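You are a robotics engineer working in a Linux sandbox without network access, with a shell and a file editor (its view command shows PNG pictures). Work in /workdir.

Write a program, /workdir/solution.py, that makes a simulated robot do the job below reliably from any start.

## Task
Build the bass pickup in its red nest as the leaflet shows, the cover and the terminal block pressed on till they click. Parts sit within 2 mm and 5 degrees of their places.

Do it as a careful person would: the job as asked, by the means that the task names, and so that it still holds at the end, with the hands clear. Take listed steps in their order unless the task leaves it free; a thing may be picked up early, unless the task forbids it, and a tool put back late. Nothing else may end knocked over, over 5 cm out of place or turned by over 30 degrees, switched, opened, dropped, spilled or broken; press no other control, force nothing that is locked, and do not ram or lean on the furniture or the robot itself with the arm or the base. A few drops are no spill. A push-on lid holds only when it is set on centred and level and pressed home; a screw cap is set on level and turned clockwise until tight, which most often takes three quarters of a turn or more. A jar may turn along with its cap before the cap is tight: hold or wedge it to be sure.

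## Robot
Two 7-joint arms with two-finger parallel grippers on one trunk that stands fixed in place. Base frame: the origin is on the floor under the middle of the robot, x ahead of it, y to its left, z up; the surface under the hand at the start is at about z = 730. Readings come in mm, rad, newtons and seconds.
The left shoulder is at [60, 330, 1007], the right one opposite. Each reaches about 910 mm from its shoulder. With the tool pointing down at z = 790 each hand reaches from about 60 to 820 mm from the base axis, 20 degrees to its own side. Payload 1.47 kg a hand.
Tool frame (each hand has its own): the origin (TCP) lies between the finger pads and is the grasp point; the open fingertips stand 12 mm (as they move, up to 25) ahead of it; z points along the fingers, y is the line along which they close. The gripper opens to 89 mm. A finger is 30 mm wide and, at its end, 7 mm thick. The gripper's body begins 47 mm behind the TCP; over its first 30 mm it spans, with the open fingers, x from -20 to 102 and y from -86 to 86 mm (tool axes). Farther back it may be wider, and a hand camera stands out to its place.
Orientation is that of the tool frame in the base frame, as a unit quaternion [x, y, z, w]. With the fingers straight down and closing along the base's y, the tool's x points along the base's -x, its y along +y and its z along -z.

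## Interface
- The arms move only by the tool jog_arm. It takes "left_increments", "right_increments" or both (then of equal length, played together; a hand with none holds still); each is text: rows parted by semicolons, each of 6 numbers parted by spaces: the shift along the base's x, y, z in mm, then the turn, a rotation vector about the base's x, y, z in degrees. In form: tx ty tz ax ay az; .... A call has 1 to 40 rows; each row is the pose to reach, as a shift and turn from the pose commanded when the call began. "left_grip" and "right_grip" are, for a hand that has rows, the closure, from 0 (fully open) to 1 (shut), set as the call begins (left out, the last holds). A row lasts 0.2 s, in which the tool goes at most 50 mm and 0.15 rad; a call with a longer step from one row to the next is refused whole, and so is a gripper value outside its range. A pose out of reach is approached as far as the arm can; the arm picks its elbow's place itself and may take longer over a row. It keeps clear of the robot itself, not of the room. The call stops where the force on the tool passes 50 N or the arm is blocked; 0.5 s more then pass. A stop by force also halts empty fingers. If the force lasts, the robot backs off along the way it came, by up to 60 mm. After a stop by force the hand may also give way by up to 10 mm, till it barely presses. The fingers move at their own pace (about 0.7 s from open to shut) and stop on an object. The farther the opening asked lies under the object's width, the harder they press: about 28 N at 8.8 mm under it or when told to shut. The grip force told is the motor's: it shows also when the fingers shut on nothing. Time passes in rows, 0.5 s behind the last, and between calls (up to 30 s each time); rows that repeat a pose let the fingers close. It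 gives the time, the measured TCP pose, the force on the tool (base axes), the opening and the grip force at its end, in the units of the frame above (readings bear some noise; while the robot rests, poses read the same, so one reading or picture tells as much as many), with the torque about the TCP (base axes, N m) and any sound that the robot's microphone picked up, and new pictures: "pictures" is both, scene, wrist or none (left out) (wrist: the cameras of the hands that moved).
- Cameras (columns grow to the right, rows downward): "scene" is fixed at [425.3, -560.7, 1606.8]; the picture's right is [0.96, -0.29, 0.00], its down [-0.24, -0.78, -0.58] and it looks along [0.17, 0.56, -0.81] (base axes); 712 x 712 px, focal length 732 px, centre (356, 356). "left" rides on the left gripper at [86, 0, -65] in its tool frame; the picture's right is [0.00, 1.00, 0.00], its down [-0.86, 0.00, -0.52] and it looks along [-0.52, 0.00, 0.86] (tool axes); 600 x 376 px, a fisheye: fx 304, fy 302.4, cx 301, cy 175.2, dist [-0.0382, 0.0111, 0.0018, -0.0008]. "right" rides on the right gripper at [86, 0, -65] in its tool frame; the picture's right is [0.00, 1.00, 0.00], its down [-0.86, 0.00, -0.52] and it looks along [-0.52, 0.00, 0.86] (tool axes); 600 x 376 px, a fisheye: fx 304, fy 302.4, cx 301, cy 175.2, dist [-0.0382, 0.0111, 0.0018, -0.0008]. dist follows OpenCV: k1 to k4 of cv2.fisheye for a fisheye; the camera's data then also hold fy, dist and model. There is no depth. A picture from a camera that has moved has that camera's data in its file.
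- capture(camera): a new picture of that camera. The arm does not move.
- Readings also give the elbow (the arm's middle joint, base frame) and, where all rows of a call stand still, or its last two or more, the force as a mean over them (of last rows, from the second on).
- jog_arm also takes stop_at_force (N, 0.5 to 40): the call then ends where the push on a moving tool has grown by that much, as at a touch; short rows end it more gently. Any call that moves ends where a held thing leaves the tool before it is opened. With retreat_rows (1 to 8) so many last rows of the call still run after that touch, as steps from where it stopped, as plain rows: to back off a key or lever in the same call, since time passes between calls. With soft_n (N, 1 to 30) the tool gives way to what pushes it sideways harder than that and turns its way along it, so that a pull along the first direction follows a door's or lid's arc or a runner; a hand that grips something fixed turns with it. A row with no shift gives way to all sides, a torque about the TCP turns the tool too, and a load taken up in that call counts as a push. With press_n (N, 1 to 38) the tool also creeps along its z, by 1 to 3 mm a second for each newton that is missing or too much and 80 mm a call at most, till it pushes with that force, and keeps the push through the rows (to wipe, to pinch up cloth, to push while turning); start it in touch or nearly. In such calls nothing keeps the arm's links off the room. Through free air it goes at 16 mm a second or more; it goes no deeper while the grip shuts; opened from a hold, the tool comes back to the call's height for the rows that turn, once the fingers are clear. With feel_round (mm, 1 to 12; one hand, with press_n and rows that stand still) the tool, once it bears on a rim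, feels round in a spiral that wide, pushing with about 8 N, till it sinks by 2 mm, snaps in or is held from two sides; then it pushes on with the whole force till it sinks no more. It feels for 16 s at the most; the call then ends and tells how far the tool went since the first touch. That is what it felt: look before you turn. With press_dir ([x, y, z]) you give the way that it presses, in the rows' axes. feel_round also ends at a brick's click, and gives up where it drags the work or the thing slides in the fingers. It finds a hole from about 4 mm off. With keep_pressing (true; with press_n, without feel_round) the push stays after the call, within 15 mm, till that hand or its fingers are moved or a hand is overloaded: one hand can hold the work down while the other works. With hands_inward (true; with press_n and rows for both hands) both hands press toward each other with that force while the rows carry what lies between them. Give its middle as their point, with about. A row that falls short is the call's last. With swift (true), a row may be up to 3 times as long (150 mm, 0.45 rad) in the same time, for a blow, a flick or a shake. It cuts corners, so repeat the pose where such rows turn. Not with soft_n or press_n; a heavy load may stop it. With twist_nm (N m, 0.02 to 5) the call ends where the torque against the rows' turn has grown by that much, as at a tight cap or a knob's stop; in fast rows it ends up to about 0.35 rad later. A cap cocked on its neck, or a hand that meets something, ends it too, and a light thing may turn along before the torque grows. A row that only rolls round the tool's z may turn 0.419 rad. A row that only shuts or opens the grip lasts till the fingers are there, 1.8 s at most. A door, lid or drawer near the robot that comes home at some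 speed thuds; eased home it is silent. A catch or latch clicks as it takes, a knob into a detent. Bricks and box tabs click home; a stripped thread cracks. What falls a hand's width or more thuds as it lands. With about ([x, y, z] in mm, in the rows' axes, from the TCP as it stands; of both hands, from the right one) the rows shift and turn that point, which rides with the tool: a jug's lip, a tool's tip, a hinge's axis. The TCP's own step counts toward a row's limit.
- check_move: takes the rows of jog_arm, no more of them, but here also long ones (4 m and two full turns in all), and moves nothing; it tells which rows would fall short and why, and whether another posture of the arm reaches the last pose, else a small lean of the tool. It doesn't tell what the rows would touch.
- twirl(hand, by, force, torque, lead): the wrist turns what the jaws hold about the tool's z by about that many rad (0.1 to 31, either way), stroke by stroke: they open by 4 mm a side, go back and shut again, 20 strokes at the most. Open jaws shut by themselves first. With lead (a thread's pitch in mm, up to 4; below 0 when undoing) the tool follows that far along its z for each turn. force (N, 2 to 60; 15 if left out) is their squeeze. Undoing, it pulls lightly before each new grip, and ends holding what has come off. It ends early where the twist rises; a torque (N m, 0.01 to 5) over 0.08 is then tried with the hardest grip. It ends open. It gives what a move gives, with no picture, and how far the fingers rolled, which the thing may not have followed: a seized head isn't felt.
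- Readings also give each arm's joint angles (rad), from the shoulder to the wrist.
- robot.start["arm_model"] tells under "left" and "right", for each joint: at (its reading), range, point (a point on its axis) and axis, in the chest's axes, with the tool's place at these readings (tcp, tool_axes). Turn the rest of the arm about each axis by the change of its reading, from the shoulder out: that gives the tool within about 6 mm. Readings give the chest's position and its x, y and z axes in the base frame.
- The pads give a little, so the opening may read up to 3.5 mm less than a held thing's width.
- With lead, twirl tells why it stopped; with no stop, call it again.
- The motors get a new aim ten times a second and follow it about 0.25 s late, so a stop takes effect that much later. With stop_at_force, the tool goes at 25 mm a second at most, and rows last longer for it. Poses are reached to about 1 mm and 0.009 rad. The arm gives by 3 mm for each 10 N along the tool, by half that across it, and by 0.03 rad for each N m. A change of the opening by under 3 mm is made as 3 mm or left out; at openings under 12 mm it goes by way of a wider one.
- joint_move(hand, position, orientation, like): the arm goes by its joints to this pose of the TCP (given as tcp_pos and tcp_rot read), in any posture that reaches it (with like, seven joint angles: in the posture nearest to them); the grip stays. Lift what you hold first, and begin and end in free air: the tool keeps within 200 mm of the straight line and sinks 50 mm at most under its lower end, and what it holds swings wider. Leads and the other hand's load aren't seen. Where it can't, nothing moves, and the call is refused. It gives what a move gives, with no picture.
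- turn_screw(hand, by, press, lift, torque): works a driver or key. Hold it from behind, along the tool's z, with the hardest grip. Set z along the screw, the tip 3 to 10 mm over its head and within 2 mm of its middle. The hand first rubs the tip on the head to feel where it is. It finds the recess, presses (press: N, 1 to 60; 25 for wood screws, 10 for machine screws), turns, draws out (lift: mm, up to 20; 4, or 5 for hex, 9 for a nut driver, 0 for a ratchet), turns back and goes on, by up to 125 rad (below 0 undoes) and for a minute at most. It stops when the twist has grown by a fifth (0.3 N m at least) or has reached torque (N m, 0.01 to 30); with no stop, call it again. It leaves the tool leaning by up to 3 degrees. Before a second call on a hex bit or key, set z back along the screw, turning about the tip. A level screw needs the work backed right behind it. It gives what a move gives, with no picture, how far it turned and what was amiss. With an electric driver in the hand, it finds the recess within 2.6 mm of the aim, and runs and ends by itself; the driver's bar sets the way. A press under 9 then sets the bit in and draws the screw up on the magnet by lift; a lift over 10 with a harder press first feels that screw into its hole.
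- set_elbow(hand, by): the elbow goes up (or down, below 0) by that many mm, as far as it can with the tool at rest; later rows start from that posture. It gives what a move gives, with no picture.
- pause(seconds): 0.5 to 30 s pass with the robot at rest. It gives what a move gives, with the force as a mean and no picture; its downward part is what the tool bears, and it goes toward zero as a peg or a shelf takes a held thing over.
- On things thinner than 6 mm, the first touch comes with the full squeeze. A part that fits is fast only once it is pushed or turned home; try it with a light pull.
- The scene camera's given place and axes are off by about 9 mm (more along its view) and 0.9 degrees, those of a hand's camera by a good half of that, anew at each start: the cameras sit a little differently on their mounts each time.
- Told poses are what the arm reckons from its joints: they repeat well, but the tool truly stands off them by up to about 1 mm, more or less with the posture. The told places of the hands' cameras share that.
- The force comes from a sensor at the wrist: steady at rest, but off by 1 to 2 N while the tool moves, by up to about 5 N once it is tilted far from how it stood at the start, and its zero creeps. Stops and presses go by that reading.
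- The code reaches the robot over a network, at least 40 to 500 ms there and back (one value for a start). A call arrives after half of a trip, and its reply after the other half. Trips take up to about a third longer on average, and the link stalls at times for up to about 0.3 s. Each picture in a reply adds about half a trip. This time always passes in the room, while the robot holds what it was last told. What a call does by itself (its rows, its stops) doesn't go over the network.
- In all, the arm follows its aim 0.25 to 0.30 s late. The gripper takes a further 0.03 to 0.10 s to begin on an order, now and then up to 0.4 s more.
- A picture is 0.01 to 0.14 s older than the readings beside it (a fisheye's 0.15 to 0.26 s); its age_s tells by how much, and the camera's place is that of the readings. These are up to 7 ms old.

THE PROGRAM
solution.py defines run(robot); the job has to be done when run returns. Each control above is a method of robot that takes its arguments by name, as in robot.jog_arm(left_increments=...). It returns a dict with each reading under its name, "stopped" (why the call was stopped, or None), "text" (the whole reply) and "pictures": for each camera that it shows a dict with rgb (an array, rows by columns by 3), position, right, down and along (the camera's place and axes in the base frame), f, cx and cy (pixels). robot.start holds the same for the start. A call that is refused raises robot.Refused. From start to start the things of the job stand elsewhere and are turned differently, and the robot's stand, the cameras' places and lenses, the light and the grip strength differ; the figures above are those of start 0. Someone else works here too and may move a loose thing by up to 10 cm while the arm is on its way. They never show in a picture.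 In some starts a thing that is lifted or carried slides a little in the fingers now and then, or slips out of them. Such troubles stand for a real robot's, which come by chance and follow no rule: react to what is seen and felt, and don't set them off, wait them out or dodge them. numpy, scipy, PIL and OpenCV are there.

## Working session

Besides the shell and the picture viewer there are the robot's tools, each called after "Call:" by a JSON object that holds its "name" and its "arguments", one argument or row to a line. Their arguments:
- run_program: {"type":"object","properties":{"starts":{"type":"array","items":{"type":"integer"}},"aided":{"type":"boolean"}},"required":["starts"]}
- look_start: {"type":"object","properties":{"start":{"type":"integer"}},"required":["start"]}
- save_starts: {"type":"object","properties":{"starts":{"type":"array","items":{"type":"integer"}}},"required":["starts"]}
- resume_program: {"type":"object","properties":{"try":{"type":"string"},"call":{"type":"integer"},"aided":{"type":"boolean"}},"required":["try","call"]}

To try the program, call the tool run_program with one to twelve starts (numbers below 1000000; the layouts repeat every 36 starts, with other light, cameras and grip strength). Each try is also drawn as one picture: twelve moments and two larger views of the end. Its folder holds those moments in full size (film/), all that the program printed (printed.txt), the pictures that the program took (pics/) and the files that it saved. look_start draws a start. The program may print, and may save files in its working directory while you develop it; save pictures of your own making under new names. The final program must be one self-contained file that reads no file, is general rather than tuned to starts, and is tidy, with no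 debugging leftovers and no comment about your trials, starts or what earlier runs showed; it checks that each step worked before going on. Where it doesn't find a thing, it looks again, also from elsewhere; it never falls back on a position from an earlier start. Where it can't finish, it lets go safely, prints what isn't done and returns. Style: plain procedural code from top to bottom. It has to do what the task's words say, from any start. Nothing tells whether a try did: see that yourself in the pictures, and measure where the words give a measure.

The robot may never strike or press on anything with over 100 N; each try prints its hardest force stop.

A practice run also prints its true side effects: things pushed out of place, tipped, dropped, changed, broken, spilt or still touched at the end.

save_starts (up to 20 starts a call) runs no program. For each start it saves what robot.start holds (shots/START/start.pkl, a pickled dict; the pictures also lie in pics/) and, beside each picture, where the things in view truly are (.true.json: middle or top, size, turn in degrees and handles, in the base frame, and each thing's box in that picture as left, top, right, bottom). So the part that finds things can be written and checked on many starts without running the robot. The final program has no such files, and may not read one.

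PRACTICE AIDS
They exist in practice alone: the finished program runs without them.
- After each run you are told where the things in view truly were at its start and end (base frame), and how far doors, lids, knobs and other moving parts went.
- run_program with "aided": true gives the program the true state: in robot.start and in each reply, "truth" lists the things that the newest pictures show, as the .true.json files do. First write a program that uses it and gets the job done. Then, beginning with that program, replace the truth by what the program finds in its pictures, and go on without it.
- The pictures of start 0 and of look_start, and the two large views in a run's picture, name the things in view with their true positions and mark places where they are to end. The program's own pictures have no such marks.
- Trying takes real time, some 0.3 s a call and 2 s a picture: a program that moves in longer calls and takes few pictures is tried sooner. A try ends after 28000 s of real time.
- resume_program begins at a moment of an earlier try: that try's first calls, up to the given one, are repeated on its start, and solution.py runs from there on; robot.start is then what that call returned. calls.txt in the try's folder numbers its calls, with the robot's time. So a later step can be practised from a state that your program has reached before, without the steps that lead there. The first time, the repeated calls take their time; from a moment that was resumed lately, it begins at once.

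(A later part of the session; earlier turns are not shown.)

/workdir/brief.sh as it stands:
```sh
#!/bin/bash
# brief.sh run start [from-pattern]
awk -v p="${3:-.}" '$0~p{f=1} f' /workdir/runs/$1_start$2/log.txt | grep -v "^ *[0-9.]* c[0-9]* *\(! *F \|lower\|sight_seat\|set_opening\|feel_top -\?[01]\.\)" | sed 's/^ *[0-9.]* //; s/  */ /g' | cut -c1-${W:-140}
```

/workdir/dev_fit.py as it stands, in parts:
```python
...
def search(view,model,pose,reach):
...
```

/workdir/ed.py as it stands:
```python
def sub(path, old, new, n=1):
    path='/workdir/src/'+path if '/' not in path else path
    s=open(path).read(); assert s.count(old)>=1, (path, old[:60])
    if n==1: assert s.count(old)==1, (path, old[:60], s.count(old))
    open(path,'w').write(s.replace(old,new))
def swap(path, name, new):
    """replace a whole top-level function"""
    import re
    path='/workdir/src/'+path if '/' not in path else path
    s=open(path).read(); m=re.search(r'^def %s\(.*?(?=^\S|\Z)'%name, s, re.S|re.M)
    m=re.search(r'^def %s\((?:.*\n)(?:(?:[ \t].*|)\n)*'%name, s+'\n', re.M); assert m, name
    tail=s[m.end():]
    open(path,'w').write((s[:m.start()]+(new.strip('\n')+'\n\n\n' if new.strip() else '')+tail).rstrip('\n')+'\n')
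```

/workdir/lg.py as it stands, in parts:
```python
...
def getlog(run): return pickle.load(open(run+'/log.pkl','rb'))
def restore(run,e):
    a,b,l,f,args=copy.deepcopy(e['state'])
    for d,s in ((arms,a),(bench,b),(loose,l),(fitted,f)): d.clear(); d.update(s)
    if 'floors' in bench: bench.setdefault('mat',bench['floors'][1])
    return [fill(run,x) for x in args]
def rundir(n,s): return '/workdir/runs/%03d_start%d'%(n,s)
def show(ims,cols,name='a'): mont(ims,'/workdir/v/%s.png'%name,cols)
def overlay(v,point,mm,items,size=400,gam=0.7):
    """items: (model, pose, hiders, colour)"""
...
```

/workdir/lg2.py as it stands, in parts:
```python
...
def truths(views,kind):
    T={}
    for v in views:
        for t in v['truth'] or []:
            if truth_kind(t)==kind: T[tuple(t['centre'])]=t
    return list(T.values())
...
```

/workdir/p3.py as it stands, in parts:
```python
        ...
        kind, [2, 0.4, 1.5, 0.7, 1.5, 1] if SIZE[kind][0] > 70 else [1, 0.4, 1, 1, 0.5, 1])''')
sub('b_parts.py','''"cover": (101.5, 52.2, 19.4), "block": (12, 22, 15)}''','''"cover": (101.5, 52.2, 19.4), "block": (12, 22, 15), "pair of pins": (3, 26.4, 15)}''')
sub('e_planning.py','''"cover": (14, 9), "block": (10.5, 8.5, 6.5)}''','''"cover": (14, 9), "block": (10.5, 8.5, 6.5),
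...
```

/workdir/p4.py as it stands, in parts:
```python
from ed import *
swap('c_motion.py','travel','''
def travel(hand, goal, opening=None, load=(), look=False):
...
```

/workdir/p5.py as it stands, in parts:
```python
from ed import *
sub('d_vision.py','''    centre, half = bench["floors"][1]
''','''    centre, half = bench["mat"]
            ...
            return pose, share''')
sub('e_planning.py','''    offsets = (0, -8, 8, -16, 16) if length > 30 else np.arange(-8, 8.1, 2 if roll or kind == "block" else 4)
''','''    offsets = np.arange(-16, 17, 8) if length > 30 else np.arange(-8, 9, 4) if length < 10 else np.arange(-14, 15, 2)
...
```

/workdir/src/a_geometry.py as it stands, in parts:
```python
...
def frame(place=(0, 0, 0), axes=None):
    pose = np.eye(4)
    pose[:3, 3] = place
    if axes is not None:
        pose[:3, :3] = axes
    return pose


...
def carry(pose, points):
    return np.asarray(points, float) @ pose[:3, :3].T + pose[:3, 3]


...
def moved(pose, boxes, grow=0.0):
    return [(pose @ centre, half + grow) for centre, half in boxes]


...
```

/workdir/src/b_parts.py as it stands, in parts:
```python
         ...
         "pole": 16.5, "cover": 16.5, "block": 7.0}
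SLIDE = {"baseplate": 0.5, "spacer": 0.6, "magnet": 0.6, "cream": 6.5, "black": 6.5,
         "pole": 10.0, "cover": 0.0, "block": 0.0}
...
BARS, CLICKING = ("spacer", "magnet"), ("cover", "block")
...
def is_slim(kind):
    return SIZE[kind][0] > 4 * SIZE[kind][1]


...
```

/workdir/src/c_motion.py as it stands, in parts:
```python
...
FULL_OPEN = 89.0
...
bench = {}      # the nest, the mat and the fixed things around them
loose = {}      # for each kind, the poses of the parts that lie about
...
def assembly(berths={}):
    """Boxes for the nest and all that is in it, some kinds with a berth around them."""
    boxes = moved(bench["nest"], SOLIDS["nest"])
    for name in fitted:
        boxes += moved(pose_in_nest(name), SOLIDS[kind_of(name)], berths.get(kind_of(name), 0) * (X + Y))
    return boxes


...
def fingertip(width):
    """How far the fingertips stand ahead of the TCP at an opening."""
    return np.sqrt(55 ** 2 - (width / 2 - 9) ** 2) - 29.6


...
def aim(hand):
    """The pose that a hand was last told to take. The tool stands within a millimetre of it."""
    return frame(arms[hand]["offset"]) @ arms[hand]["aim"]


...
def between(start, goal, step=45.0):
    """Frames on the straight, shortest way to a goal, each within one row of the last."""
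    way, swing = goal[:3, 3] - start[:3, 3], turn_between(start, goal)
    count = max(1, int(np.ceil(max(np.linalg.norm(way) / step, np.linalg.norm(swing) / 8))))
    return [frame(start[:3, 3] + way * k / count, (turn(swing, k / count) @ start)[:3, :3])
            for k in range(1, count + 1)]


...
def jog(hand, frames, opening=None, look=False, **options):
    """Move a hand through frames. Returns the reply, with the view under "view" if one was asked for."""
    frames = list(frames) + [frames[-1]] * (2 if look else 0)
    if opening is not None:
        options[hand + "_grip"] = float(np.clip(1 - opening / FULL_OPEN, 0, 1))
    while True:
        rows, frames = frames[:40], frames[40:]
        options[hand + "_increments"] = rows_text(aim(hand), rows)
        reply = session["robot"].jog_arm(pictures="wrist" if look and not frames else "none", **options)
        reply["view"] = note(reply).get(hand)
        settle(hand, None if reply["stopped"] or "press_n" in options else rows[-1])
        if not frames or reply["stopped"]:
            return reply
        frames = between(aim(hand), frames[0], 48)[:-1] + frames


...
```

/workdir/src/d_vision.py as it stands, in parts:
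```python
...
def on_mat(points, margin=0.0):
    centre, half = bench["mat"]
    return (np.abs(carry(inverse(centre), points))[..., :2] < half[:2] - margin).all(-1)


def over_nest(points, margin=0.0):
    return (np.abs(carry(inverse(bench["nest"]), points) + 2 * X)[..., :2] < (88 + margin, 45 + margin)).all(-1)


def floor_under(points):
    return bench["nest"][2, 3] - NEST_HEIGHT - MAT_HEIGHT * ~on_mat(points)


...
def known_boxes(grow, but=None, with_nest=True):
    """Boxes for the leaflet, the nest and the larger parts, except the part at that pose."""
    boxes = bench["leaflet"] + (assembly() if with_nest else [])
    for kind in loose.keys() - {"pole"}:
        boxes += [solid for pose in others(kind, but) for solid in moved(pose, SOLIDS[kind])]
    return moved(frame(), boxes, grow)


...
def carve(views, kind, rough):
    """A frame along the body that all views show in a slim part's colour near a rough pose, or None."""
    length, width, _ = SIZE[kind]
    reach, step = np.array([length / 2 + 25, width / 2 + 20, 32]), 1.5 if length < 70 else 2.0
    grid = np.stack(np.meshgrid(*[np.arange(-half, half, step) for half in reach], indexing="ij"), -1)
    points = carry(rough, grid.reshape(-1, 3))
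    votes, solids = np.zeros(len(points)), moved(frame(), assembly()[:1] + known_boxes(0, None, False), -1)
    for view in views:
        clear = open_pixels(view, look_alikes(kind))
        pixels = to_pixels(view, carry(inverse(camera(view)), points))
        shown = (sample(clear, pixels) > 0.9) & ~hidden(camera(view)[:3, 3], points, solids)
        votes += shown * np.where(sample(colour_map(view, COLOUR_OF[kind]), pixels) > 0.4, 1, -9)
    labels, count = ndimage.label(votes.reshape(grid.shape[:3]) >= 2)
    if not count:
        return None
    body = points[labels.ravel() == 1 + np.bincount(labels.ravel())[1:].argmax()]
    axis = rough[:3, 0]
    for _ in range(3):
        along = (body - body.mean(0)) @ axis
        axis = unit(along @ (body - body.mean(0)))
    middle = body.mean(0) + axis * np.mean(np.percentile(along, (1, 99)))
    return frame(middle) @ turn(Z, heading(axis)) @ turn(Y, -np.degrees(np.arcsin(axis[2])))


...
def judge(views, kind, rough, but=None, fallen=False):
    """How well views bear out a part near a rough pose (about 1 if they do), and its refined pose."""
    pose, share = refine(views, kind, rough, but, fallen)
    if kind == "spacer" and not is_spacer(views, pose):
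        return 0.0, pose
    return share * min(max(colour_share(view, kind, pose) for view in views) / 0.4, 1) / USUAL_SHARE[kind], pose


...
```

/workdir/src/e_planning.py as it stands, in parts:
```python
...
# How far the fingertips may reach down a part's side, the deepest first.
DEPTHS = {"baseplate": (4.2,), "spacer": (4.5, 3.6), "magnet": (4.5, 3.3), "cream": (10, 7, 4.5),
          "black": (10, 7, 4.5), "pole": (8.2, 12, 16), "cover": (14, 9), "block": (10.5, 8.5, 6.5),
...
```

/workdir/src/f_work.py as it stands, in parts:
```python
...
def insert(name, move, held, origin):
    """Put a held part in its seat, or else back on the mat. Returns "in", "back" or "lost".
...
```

```bash
cd /workdir && cat > t72.py <<'EOF'
exec(open('/workdir/lg2.py').read())
import re,collections
R=collections.defaultdict(list)
for d in sorted(glob.glob('/workdir/runs/01[0-9]_*')+glob.glob('/workdir/runs/02*')):
    if not os.path.exists(d+'/log.pkl') or not os.path.exists(d+'/log.txt'): continue
    txt=open(d+'/log.txt').read().splitlines()
    for e in getlog(d):
        if e['fn']=='take' and e['state'][4][0] in BARS:
            k,P,m=e['state'][4]
            if m['width']>30 or over_nest(P[:3,3]) if 'nest' in bench else m['width']>30: continue
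            bench['nest']=e['state'][1]['nest']
            tips=carry(m['grasp'],[(x,0,fingertip(m['width'])) for x in(-15,15)]); depth=3-tips[:,2].min()
            tilt=round(abs(np.degrees(np.arcsin(m['grasp'][2,0]))))
            i=[j for j,l in enumerate(txt) if ' c%d take '%e['call'] in l][0]
            out='ok'
            if e['result'] is None: out='pop' if any('shut to 0.0' in l for l in txt[i-3:i]) else 'miss'
            else:
                for l in txt[i+1:]:
                    if ' take ' in l or 'DROP' in l: break
                    if 'left the tool' in l: out='feel' if 'first touch' in l else 'slip'; break
            R[(k,round(depth,1),tilt)].append(out if out=='ok' else out+d[-12:-9]+':'+d[-3:])
for k in sorted(R): print(*k,len(R[k]),[o for o in R[k] if o!='ok'])
EOF
timeout 550 python3 t72.py
```

```text
magnet 2.8 0 16 ['slip018:219', 'slip018:219', 'miss018:219']
magnet 2.8 7 2 []
magnet 2.8 14 2 []
magnet 2.8 26 2 []
magnet 3.0 0 2 ['miss026:220', 'miss026:220']
magnet 3.3 0 17 ['slip026:219', 'slip026:229']
magnet 3.3 7 1 []
magnet 3.3 14 2 []
magnet 3.3 20 1 ['miss026:217']
magnet 3.3 26 1 []
spacer 2.8 0 87 ['miss013:144', 'slip013:150', 'slip016:161', 'miss018:216', 'miss018:216', 'miss018:222', 'feel018:222', 'miss018:222', 'miss018:222', 'miss020:230', 'pop022:230', 'pop022:230', 'pop022:243', 'slip022:243', 'pop022:243', 'pop022:243', 'miss022:243', 'miss022:243']
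spacer 2.8 7 12 ['miss013:144', 'miss013:144', 'miss013:144', 'miss020:230', 'miss020:230', 'pop022:243', 'pop022:243', 'miss022:243', 'miss022:243']
spacer 2.8 14 11 ['miss013:144', 'miss013:144', 'miss013:144', 'miss018:219']
spacer 2.8 26 3 ['miss013:144']
spacer 3.6 0 48 []
spacer 3.6 7 10 ['feel026:225', 'pop026:225', 'miss026:225']
spacer 3.6 14 4 ['pop025:220']
spacer 3.6 26 4 []
spacer 3.6 33 1 []
spacer 4.5 0 61 ['slip013:144', 'miss013:144', 'pop023:230']
spacer 4.5 7 2 ['miss013:144', 'miss013:144']
```

```bash
cd /workdir && cat > t73.py <<'EOF'
import glob,re,numpy as np
R=[]
for f in sorted(glob.glob('/workdir/runs/02[3-9]_*/log.txt')+glob.glob('/workdir/runs/019_*/log.txt')):
    T=open(f).read().splitlines()
    for i,l in enumerate(T):
        m=re.search(r'feel_in (spacer|magnet)\D*\d? ?(True|False) \[(.*)\] drop (.*)',l)
        if not m: continue
        j=max(k for k in range(i) if ' lower ' in T[k])
        z0=float(re.search(r'left \[(.*?)\]',T[j]).group(1).split()[2])+float(m.group(4))-1.5
        fin=np.array(m.group(3).split(),float)
        w=[re.search(r"touch': \[(.*?)\]",t).group(1) for t in T[j:i] if "touch': [" in t]
        R.append((m.group(1)[0],round(z0,1),round(fin[2],1),round(float(np.hypot(*fin[:2])),1),len(w),m.group(2)[0]))
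for k in 'sm':
    r=sorted(x[1:] for x in R if x[0]==k); print(k,len(r)); print(' '.join('%.1f>%.1f/%.1f%s'%(a,b,c,'' if d==1 and e=='T' else '*%d%s'%(d,e)) for a,b,c,d,e in r))
EOF
python3 t73.py
```

```text
s 22
-0.8>-1.7/1.4 -0.5>-0.3/1.5 -0.3>-0.6/0.9 -0.2>-0.6/0.3 -0.2>0.4/0.9 0.0>-0.5/1.2 0.0>0.3/1.6 0.1>-0.3/0.7 0.2>0.0/0.4 0.3>0.6/1.1 0.4>0.2/1.4 0.5>0.0/1.8 0.5>0.5/1.3 0.8>-0.4/1.6 0.8>3.6/3.1*1F 1.0>1.1/1.1 1.4>-1.0/0.3 2.0>0.5/0.7 2.1>0.2/1.6 2.2>-0.0/0.3 2.6>-0.5/1.2 5.0>4.9/0.5*0F
m 10
-0.3>-0.4/0.6 -0.2>-0.5/0.9 -0.1>-0.1/0.6 0.4>0.1/0.8 0.4>0.4/0.8 0.4>0.4/1.2 0.5>0.4/1.9 1.9>-0.4/2.0 2.6>0.2/1.3 3.4>0.6/0.5
```

```bash
cd /workdir && cat > t74.py <<'EOF'
exec(open('/workdir/lg2.py').read())
d=rundir(26,225); L=getlog(d); ims=[]
for e in L:
    if e['fn']=='candidates' and 217<e['call']<233:
        a=restore(d,e); print(e['call'],[(round(s,2),p[:3,3].round().astype(int).tolist()) for s,p in e['result'][:5]], [p[:3,3].round() for p in loose['spacer']], [t['centre'] for t in truths(a[0],'spacer')])
        ims.append(overlay(a[0][0],np.array([580,58,743.]),90,[],size=400))
show(ims,3)
EOF
python3 t74.py
```

```text
218 [(0.96, [576, 58, 751]), (0.62, [593, 106, 743]), (0.63, [585, 175, 743]), (0.26, [618, 58, 743]), (0.42, [756, -37, 743])] [array([708., 216., 751.])] [[580.0, 58.0, 743.0], [707.0, 215.0, 751.0]]
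224 [(0.97, [582, 64, 751]), (0.6, [587, 106, 743]), (0.59, [579, 176, 743]), (0.36, [675, -38, 765]), (0.39, [677, -53, 751])] [array([708., 216., 751.])] [[580.0, 58.0, 743.0], [707.0, 215.0, 751.0]]
230 [(0.98, [582, 56, 743]), (0.58, [594, 103, 743]), (0.51, [596, 172, 743]), (0.26, [579, 91, 751]), (0.26, [620, 56, 743])] [array([708., 216., 751.])] [[580.0, 58.0, 743.0], [707.0, 215.0, 751.0]]
```

View /workdir/v/a.png

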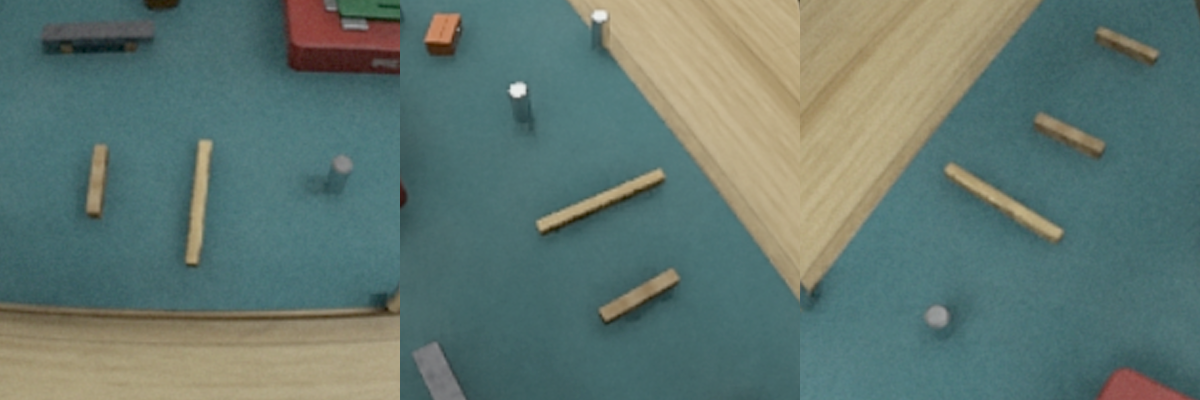

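```bash
cd /workdir && python3 - <<'EOF'
import sys; sys.path.insert(0,'/workdir')
from ed import *
sub('d_vision.py','''    votes, solids = np.zeros(len(points)), moved(frame(), assembly()[:1] + known_boxes(0, None, False), -1)
''','''    solids = moved(frame(), assembly()[:1] + known_boxes(0, None, False), -1)
    votes = np.where((points[:, 2] > floor_under(points) - 2) & (on_mat(points, 3) | (kind != "spacer")), 0, -9)
''')
sub('d_vision.py','''    body = points[labels.ravel() == 1 + np.bincount(labels.ravel())[1:].argmax()]
''','''    nearness = np.exp(-np.sum((2 * grid / reach)[..., :2] ** 2, -1))
    body = points[labels.ravel() == 1 + np.bincount(labels.ravel(), nearness.ravel())[1:].argmax()]
''')
sub('e_planning.py','"spacer": (4.5, 3.6)','"spacer": (4.5, 4.0)')
sub('b_parts.py','SLIDE = {"baseplate": 0.5, "spacer": 0.6,','SLIDE = {"baseplate": 0.5, "spacer": 1.1,')
sub('c_motion.py','''    frames = list(frames) + [frames[-1]] * (2 if look else 0)
    if opening is not None:
        options[hand + "_grip"] = float(np.clip(1 - opening / FULL_OPEN, 0, 1))
    while True:
        rows, frames = frames[:40], frames[40:]
''','''    frames = list(frames) + [frames[-1]] * (2 if look else 0)
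    if opening is not None:
        options[hand + "_grip"] = float(np.clip(1 - opening / FULL_OPEN, 0, 1))
    while True:
        frames = [pose for here, there in zip([aim(hand), *frames], frames) for pose in between(here, there, 48)]
        rows, frames = frames[:40], frames[40:]
''')
sub('c_motion.py','''            return reply
        frames = between(aim(hand), frames[0], 48)[:-1] + frames
''','''            return reply
''')
EOF
cat > t75.py <<'EOF'
exec(open('/workdir/lg2.py').read())
import sys
from multiprocessing import Pool
def one(d):
    out=[]
    for e in getlog(d):
        if e['fn']=='judge' and is_slim(e['state'][4][1]):
            V,k,rough=restore(d,e)[:3]; T=truths(V,k)
            if not T: continue
            m0,P0=e['result']; m,P=judge(V,k,rough,fallen=True)
            err=lambda P:min(np.linalg.norm(P[:3,3]-t['centre']) for t in T)
            cls=lambda m,P:'hit' if m>0.5 and err(P)<4 else 'GHOST' if m>0.5 else 'miss' if err(rough)<20 else 'rej'
            out.append((cls(m0,P0),cls(m,P),d[-12:],e['call'],k,round(m,2),round(err(P),1)))
    return out
D=[d for r in sys.argv[1:] for d in sorted(glob.glob('/workdir/runs/%s_*'%r))]
R=sum(Pool(4).map(one,D),[])
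import collections; print(collections.Counter((a,b) for a,b,*_ in R))
for r in R:
    if r[1] in('GHOST','miss'): print(*r)
EOF
nproc; timeout 570 python3 t75.py 025 026
```

```text
2
Counter({('hit', 'hit'): 97, ('rej', 'rej'): 36, ('miss', 'hit'): 5, ('GHOST', 'GHOST'): 5, ('miss', 'miss'): 5, ('rej', 'hit'): 4, ('GHOST', 'hit'): 3, ('GHOST', 'rej'): 3, ('GHOST', 'miss'): 2, ('hit', 'miss'): 2, ('rej', 'GHOST'): 1, ('miss', 'GHOST'): 1})
GHOST miss 025_start216 129 spacer 0.0 12.3
hit miss 025_start217 375 black 0.5 1.0
hit miss 025_start217 431 black 0.43 2.9
GHOST GHOST 025_start220 142 spacer 1.13 6.5
rej GHOST 025_start220 182 spacer 1.18 5.7
miss GHOST 025_start222 301 spacer 0.87 11.2
miss miss 026_start220 318 cream 0.45 5.7
GHOST GHOST 026_start220 367 black 0.56 7.1
GHOST miss 026_start220 376 black 0.48 11.6
miss miss 026_start220 380 black 0.45 7.1
GHOST GHOST 026_start220 387 black 0.76 15.0
miss miss 026_start220 391 black 0.44 8.3
GHOST GHOST 026_start220 406 black 0.8 12.0
miss miss 026_start220 410 black 0.46 0.6
miss miss 026_start220 416 black 0.49 6.8
GHOST GHOST 026_start220 425 black 0.62 5.6
```

```bash
cd /workdir && ./brief.sh 026 229 "install spacer 1" | grep -v "sight_held\|examine" | head -90
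```

```text
c97 install spacer 1 True ==========
c107 take spacer left tilt 26 cost 8.2 drop 0.5 open 16 seat True w 5.7 
c109 DROP at [685.01 -80.52 826.42]
c111 insert spacer 2 lost
c115 judge spacer [691.31 -8.64 752.2 4.5 36.94 82.19] 0.97
c115 search_near spacer True [691.31 -8.64 752.2 4.5 36.94 82.19]
c124 take spacer left tilt 47 cost 8.3 drop 0.5 open 16 seat True w 5.7 
c129 ! it sank and bears again, or is held from two sides {'l went since the first touch': [1.3, 0.4, 0.0]} F [ 0.7 -0.2 1.2] w 5.7
c129 feel_in spacer 2 True [1.13 0.09 1.08] drop 0.5
c133 sight_fitted spacer 2 #133 [-0.16 0.28 -0.41 0.23 -0.7 -0.27] 0.57
c133 install spacer 2 True ==========
c143 take magnet right tilt 14 cost 3.5 drop 0.1 open 22 seat True w 11.9 
c145 DROP at [ 701.89 -112.28 808.48]
c147 insert magnet lost
c150 sight_fitted magnet #150 [-4.32 2.5 0.47 0.3 -0.3 -0.81] 0.35
c151 sight_fitted magnet #151 [-4.28 2.76 1.31 -0.77 1.54 -1.31] 0.23
c151 check magnet NOT SEATED
c151 plan magnet NONE at [ 704.73 -112.21 767.87 -0. -0.47 -90.86]
c155 judge magnet [705.61 -73.13 768.99 3.19 2.04 90.35] 0.79
c155 search_near magnet True [705.61 -73.13 768.99 3.19 2.04 90.35]
c161 take magnet right tilt -0 cost 1.9 drop 0.0 open 72 seat False w 62.1 
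c167 set_down magnet True
c176 take magnet right tilt -0 cost 0.4 drop 0.1 open 22 seat True w 11.9 
c177 ! the held thing left the tool F [-0.3 -0.1 0.2] w 0.0
c177 insert magnet lost
c181 judge magnet [599.83 -22.47 742.7 0. 0. 41.97] 0.92
c181 search_near magnet True [599.83 -22.47 742.7 0. 0. 41.97]
c190 take magnet right tilt -0 cost 3.9 drop 0.1 open 22 seat True w 11.9 
c197 set_down magnet True
c197 insert magnet back
c206 take magnet right tilt -0 cost 0.4 drop 0.1 open 22 seat True w 11.9 
c211 ! it sank and bears again, or is held from two sides {'l went since the first touch': [-1.8, -0.4, -2.4]} F [-0.1 -0.3 1.1] w 11.9
c211 feel_in magnet True [-1.17 -0.56 0.2 ] drop 0.1
c215 sight_fitted magnet #215 [ 0.72 -0.19 -0.59 2.81 3.17 -1.87] 0.51
c216 sight_fitted magnet #216 [ 0.52 -0.32 -0.96 -8.25 0.12 0.11] 0.46
c216 install magnet True ==========
c216 plan cream bobbin NONE at [826.3 115.02 741.88 -0.16 -1.89 90.87]
c224 take cream left tilt 26 cost 18.9 drop 0.0 open 56 seat False w 21.9 
c230 set_down cream True
c237 take cream right tilt -0 cost 0.1 drop 0.0 open 32 seat True w 21.9 
c239 DROP at [ 713.59 -116.48 821.08]
c241 insert cream bobbin lost
c243 sight_fitted cream bobbin #243 [ 0.1 1.07 10.56 -0.2 0.55 0.18] 0.16
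c244 sight_fitted cream bobbin #244 [ 0.25 0.45 12.55 -0.46 -3.33 0.86] 0.05
c247 judge cream [ 667.13 -101. 770.59 -19.75 -19.82 88.86] 0.90
c247 search_near cream True [ 667.13 -101. 770.59 -19.75 -19.82 88.86]
c247 check cream bobbin NOT SEATED
c253 take cream right tilt 1 cost 0.1 drop 0.0 open 32 seat True w 21.9 
c257 feel_in cream bobbin True [ 0.46 -0.1 -0.43] drop 0.0
c260 sight_fitted cream bobbin #260 [ 0.17 0.16 -0.21 -0.13 0.27 -0.24] 0.92
c260 install cream bobbin True ==========
c267 take black left tilt 14 cost 6.8 drop 0.0 open 32 seat False w 21.9 
c268 ! the held thing left the tool F [ 0.7 0. -0.4] w 0.0
c268 set_down black False
c272 judge black [738.38 149.26 749.72 4.59 -5.88 138.79] 0.91
c272 search_near black True [738.38 149.26 749.72 4.59 -5.88 138.79]
c278 take black left tilt 3 cost 4.9 drop 0.0 open 32 seat False w 22.4 
c284 set_down black True
c291 take black right tilt -0 cost 1.5 drop 4.9 open 32 seat True w 21.9 
c293 DROP at [ 690.69 -116.58 830.28]
c295 insert black bobbin lost
c297 sight_fitted black bobbin #297 [-0.04 0.35 10.58 -0.1 -1.22 -0.03] 0.21
c298 sight_fitted black bobbin #298 [-0.11 1.52 7. -0.49 0.21 0.11] 0.09
c301 judge black [635.06 -73. 744.34 1.89 1.28 90.12] 0.99
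c301 search_near black True [635.06 -73. 744.34 1.89 1.28 90.12]
c301 check black bobbin NOT SEATED
c302 plan black bobbin NONE at [635.07 -75.41 742.68 1.65 3.37 90.02]
c302 plan black bobbin NONE at [635.07 -75.41 742.68 1.65 3.37 90.02]
c303 plan black bobbin NONE at [634.93 -73.92 743.75 2.58 3.27 90.07]
c303 plan_drag black at [634.93 -73.92 743.75 2.58 3.27 90.07]: ('right', array([635.35, -73.87, 774.89, 127.28, 127.28, -0. ]), array([-25.
c311 judge black [634.48 -73.01 744.48 1.34 1.47 90.57] 0.88
c311 search_near black True [634.48 -73.01 744.48 1.34 1.47 90.57]
c317 take black right tilt 1 cost 4.7 drop 4.9 open 26 seat True w 26.7 FAILED
c320 judge black [634.41 -73.66 744.8 0.71 0.42 90.88] 0.91
c320 search_near black True [634.41 -73.66 744.8 0.71 0.42 90.88]
c321 plan black bobbin NONE at [633.94 -74.34 743.17 3.16 4.11 90.85]
c321 plan black bobbin NONE at [633.94 -74.34 743.17 3.16 4.11 90.85]
c322 plan black bobbin NONE at [634.09 -74.68 743. 3.59 4.78 90.67]
c322 plan_drag black at [634.09 -74.68 743. 3.59 4.78 90.67]: ('right', array([634.69, -74.59, 774.13, 68.88, 166.3 , -0. ]), array([-25. , 
c330 judge black [630.95 -75.35 744.51 0.58 1.05 93.7 ] 1.01
c330 search_near black True [630.95 -75.35 744.51 0.58 1.05 93.7 ]
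c336 take black right tilt -8 cost 5.9 drop 4.9 open 26 seat True w 26.7 FAILED
c339 judge black [630.99 -75.61 744.66 0.57 0.46 93.92] 0.97
c339 search_near black True [630.99 -75.61 744.66 0.57 0.46 93.92]
c344 take black right tilt 7 cost 4.1 drop 4.9 open 32 seat True w 31.6 FAILED
c347 judge black [630.93 -75.85 744.41 0.8 0.47 93.97] 1.08
c347 search_near black True [630.93 -75.85 744.41 0.8 0.47 93.97]
c348 plan_drag black at [631.04 -76.13 746.2 0. 0. 94.05]: ('right', array([ 631.04, -76.13, 777.36, -155.88, 90. , 0. ]), array([-25. , -43
c355 judge black [630.45 -75.87 744.77 0.74 0.36 94.47] 1.02
c355 search_near black True [630.45 -75.87 744.77 0.74 0.36 94.47]
```

```bash
cd /workdir && for f in $(grep -l plan_drag runs/0*/log.txt); do echo $f; grep -A8 "plan_drag" $f | grep "plan_drag\|search_near" | sed 's/^ *[0-9.]* //; s/  */ /g; s/: (.*array(\[\(.*\)\]))/ way \1/' | cut -c1-110 | head -4; done 2>/dev/null | head -50; ./brief.sh 026 220 "install cream" | grep -v "sight_held\|examine" | head -48
```

```text
runs/018_start216/log.txt
c96 plan_drag spacer at [ 621.31 -120.85 740.71 -0.04 0. 164.51] way -18.79, -6.84, 0. 
c102 search_near spacer True [ 621.82 -120.78 741.01 -0.53 0.07 164.6 ]
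runs/018_start217/log.txt
c117 plan_drag magnet at [ 640.74 8.1 762.13 -6.2 0.74 -178.47] way  40. , -69.28, 0. 
c124 search_near magnet True [641.26 10.47 765.49 4.14 -0.27 179.39]
c158 plan_drag magnet at [641.49 9.58 766.01 -0.5 0.03 179.65] way  -6.08, -34.47, 0. 
c164 search_near magnet True [641.59 11.61 767.18 4.88 -0.32 178.05]
runs/018_start219/log.txt
c147 plan_drag magnet at [ 655.38 36.35 762.48 -3.69 0.93 -178.13] way 40. , 69.28, 0. 
c153 search_near magnet True [680.68 -34.4 774.09 -1.26 1.26 90.16]
c158 plan_drag magnet at [ 640.78 -89.76 762.44 0.64 -0.04 -179.4 ] way -40. , -69.28, 0. 
c164 search_near magnet True [643.81 -88.72 767.04 7.37 -0.48 178.97]
runs/018_start220/log.txt
c35 plan_drag baseplate at [504.03 1.13 742.73 -4.07 -5.92 56.04] way -20., 0., 0.
c42 search_near baseplate True [495.4 1.33 741.83 -2. -5.28 53.95]
c66 plan_drag baseplate at [488.96 5.16 741.85 -2.21 -6.17 49.16] way -20., 0., 0.
c73 search_near baseplate True [481.29 6.32 740.9 -2.66 -5.4 47.1 ]
runs/018_start222/log.txt
c91 plan_drag spacer at [673.99 -12.1 777.13 0. -0. 89.05] way -20., 0., 0.
c97 search_near spacer True [482.9 100.08 749.49 0. 0. 89.4 ]
c172 plan_drag spacer at [617.77 266.2 749.49 0. 0. 89.16] way -20., 0., 0.
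c178 search_near spacer True [608.66 264.87 741.49 0. 0. 90.73]
runs/020_start230/log.txt
c49 plan_drag spacer at [615.5 365.63 751.43 0. 0. 89.57] way -20., 0., 0.
c56 search_near spacer True [608.99 365.51 741.88 0.1 0. 90.01]
c64 search_near spacer True [608.75 365.41 741.95 -2.79 -2.39 89.9 ]
runs/020_start233/log.txt
c85 plan_drag spacer at [722.81 83.27 768.51 9.24 9.59 89.29] way 20., 0., 0.
c92 search_near spacer True [723.19 86.54 769.59 21.34 21.6 87.95]
c114 plan_drag spacer at [722.52 82.68 769.98 16.19 15.84 88.97] way 10. , 17.32, 0. 
c121 search_near spacer True [722.42 91.19 769.59 23.93 23.66 87.86]
runs/020_start243/log.txt
c68 plan_drag spacer at [672.51 -15.9 767.41 18.57 18.97 88.67] way 20., 0., 0.
c75 search_near spacer True [672.88 -15.85 767.27 19.09 19.57 88.52]
c85 search_near spacer True [673.19 -15.97 765.52 -8.51 -8.56 90.08]
runs/021_start230/log.txt
c63 plan_drag spacer at [672.33 83.26 766.49 -20.46 -19.59 88.79] way  61.28, -51.42, 0. 
c70 search_near spacer True [674.68 82.65 768.02 -0.58 -0.22 90.05]
runs/021_start233/log.txt
c53 plan_drag spacer at [720.94 83.05 766.6 35.77 -34.94 -87.43] way -80., 0., 0.
c60 search_near spacer True [701. 82.8 769.22 -17.88 -17.53 88.74]
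c196 plan_drag magnet at [701.85 82.67 768.55 -15.96 -16.55 88.91] way -75.18, 27.36, 0. 
c203 search_near magnet True [702.12 83.24 767.68 16.61 16.68 88.88]
runs/022_start243/log.txt
c186 plan_drag spacer at [636.09 236.29 742.4 0. 0. 88.78] way -20., 0., 0.
c193 search_near spacer True [635.41 236.24 742.4 0. 0. 88.86]
c218 plan_drag spacer at [638.64 236.47 742.4 0. 0. 91.33] way -20., 0., 0.
c225 search_near spacer True [638.59 236.78 742.4 0. 0. 91.28]
runs/025_start217/log.txt
c337 install cream bobbin True ==========
c344 take black left tilt -0 cost 3.9 drop 0.0 open 32 seat False w 22.0 
c350 set_down black True
c357 take black right tilt -0 cost 1.5 drop 4.9 open 32 seat True w 22.0 
c359 DROP at [ 691.24 -116.83 831.2 ]
c361 insert black bobbin lost
c363 sight_fitted black bobbin #363 [ 0.51 0.82 2.85 -0.15 -2.18 -0.19] 0.19
c364 sight_fitted black bobbin #364 [-0.41 0.82 3.7 -0.23 0.36 0.01] 0.04
c367 judge black [645.18 -87.75 755.67 32.75 31.07 82. ] 0.56
c367 search_near black True [645.18 -87.75 755.67 32.75 31.07 82. ]
c367 check black bobbin NOT SEATED
c367 plan black bobbin NONE at [645.18 -87.75 755.67 32.75 31.07 82. ]
c368 plan black bobbin NONE at [643.23 -90.79 753.14 37.9 25.99 80.74]
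c369 plan black bobbin NONE at [643.54 -90.07 753.42 34.33 29.91 81.71]
c369 plan_drag black at [643.54 -90.07 753.42 34.33 29.91 81.71]: ('right', array([647.83, -90.52, 782.94, 127.28, 127.28, -0. ]), array([-7
c376 judge black [655.98 -99.58 730.48 64.11 57.12 75.43] 0.88
c376 search_near black True [655.98 -99.58 730.48 64.11 57.12 75.43]
c376 plan black bobbin NONE at [655.98 -99.58 730.48 64.11 57.12 75.43]
c380 judge black [641.55 -95.62 756.25 44.87 41.93 82.57] 0.46
c382 judge black [642.86 -97.05 756.79 -20.43 -21.16 87.91] 0.52
c382 search_near black True [642.86 -97.05 756.79 -20.43 -21.16 87.91]
c383 plan black bobbin NONE at [638.04 -92.36 747.27 4.77 4.97 86.03]
c387 judge black [ 656.19 -102.68 730.3 50.22 43.19 81.17] 0.79
c387 search_near black True [ 656.19 -102.68 730.3 50.22 43.19 81.17]
c387 plan black bobbin NONE at [ 656.19 -102.68 730.3 50.22 43.19 81.17]
c391 judge black [642. -97.94 755.47 -16.83 -20.31 87.27] 0.44
c393 judge black [642.21 -88.9 755.32 -35.56 -29.74 84.33] 0.49
c395 search_near black False 
c395 plan black bobbin NONE at [644.5 -92.03 754.52 0. 0. 86.01]
c403 take black right tilt -11 cost 3.9 drop 4.9 open 32 seat True w 32.1 FAILED
c406 judge black [ 655.76 -100.97 728.18 50.58 44.06 80.99] 0.82
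c406 search_near black True [ 655.76 -100.97 728.18 50.58 44.06 80.99]
c406 plan black bobbin NONE at [ 655.76 -100.97 728.18 50.58 44.06 80.99]
c410 judge black [640.92 -91.55 751.02 71.04 66.47 66.47] 0.46
c412 judge black [642.73 -90.92 750.51 60.77 56.87 71.93] 0.74
c412 search_near black True [642.73 -90.92 750.51 60.77 56.87 71.93]
c412 plan black bobbin NONE at [642.73 -90.92 750.51 60.77 56.87 71.93]
c416 judge black [643.28 -89.29 757.23 -32.26 -30.54 81.6 ] 0.49
c418 judge black [642.81 -90.76 751.06 60.55 56.61 71.93] 0.68
c418 search_near black True [642.81 -90.76 751.06 60.55 56.61 71.93]
c418 plan black bobbin NONE at [642.81 -90.76 751.06 60.55 56.61 71.93]
c418 plan_drag black at [642.81 -90.76 751.06 60.55 56.61 71.93]: ('right', array([649.75, -90.56, 788.99, 179.01, -0. , 18.82]), array([ 3.
c425 judge black [647.2 -96.41 750.21 52.01 48.26 75. ] 0.62
c425 search_near black True [647.2 -96.41 750.21 52.01 48.26 75. ]
c425 plan black bobbin NONE at [647.2 -96.41 750.21 52.01 48.26 75. ]
c426 plan black bobbin NONE at [646.69 -99.59 750.11 51.95 48.33 75.05]
c426 plan_drag black at [646.69 -99.59 750.11 51.95 48.33 75.05]: ('right', array([ 642.09, -99.15, 784.76, -127.28, 127.28, 0. ]), array([-
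c433 judge black [ 641.32 -101.11 751.02 -70.27 -67.72 67.72] 0.54
```

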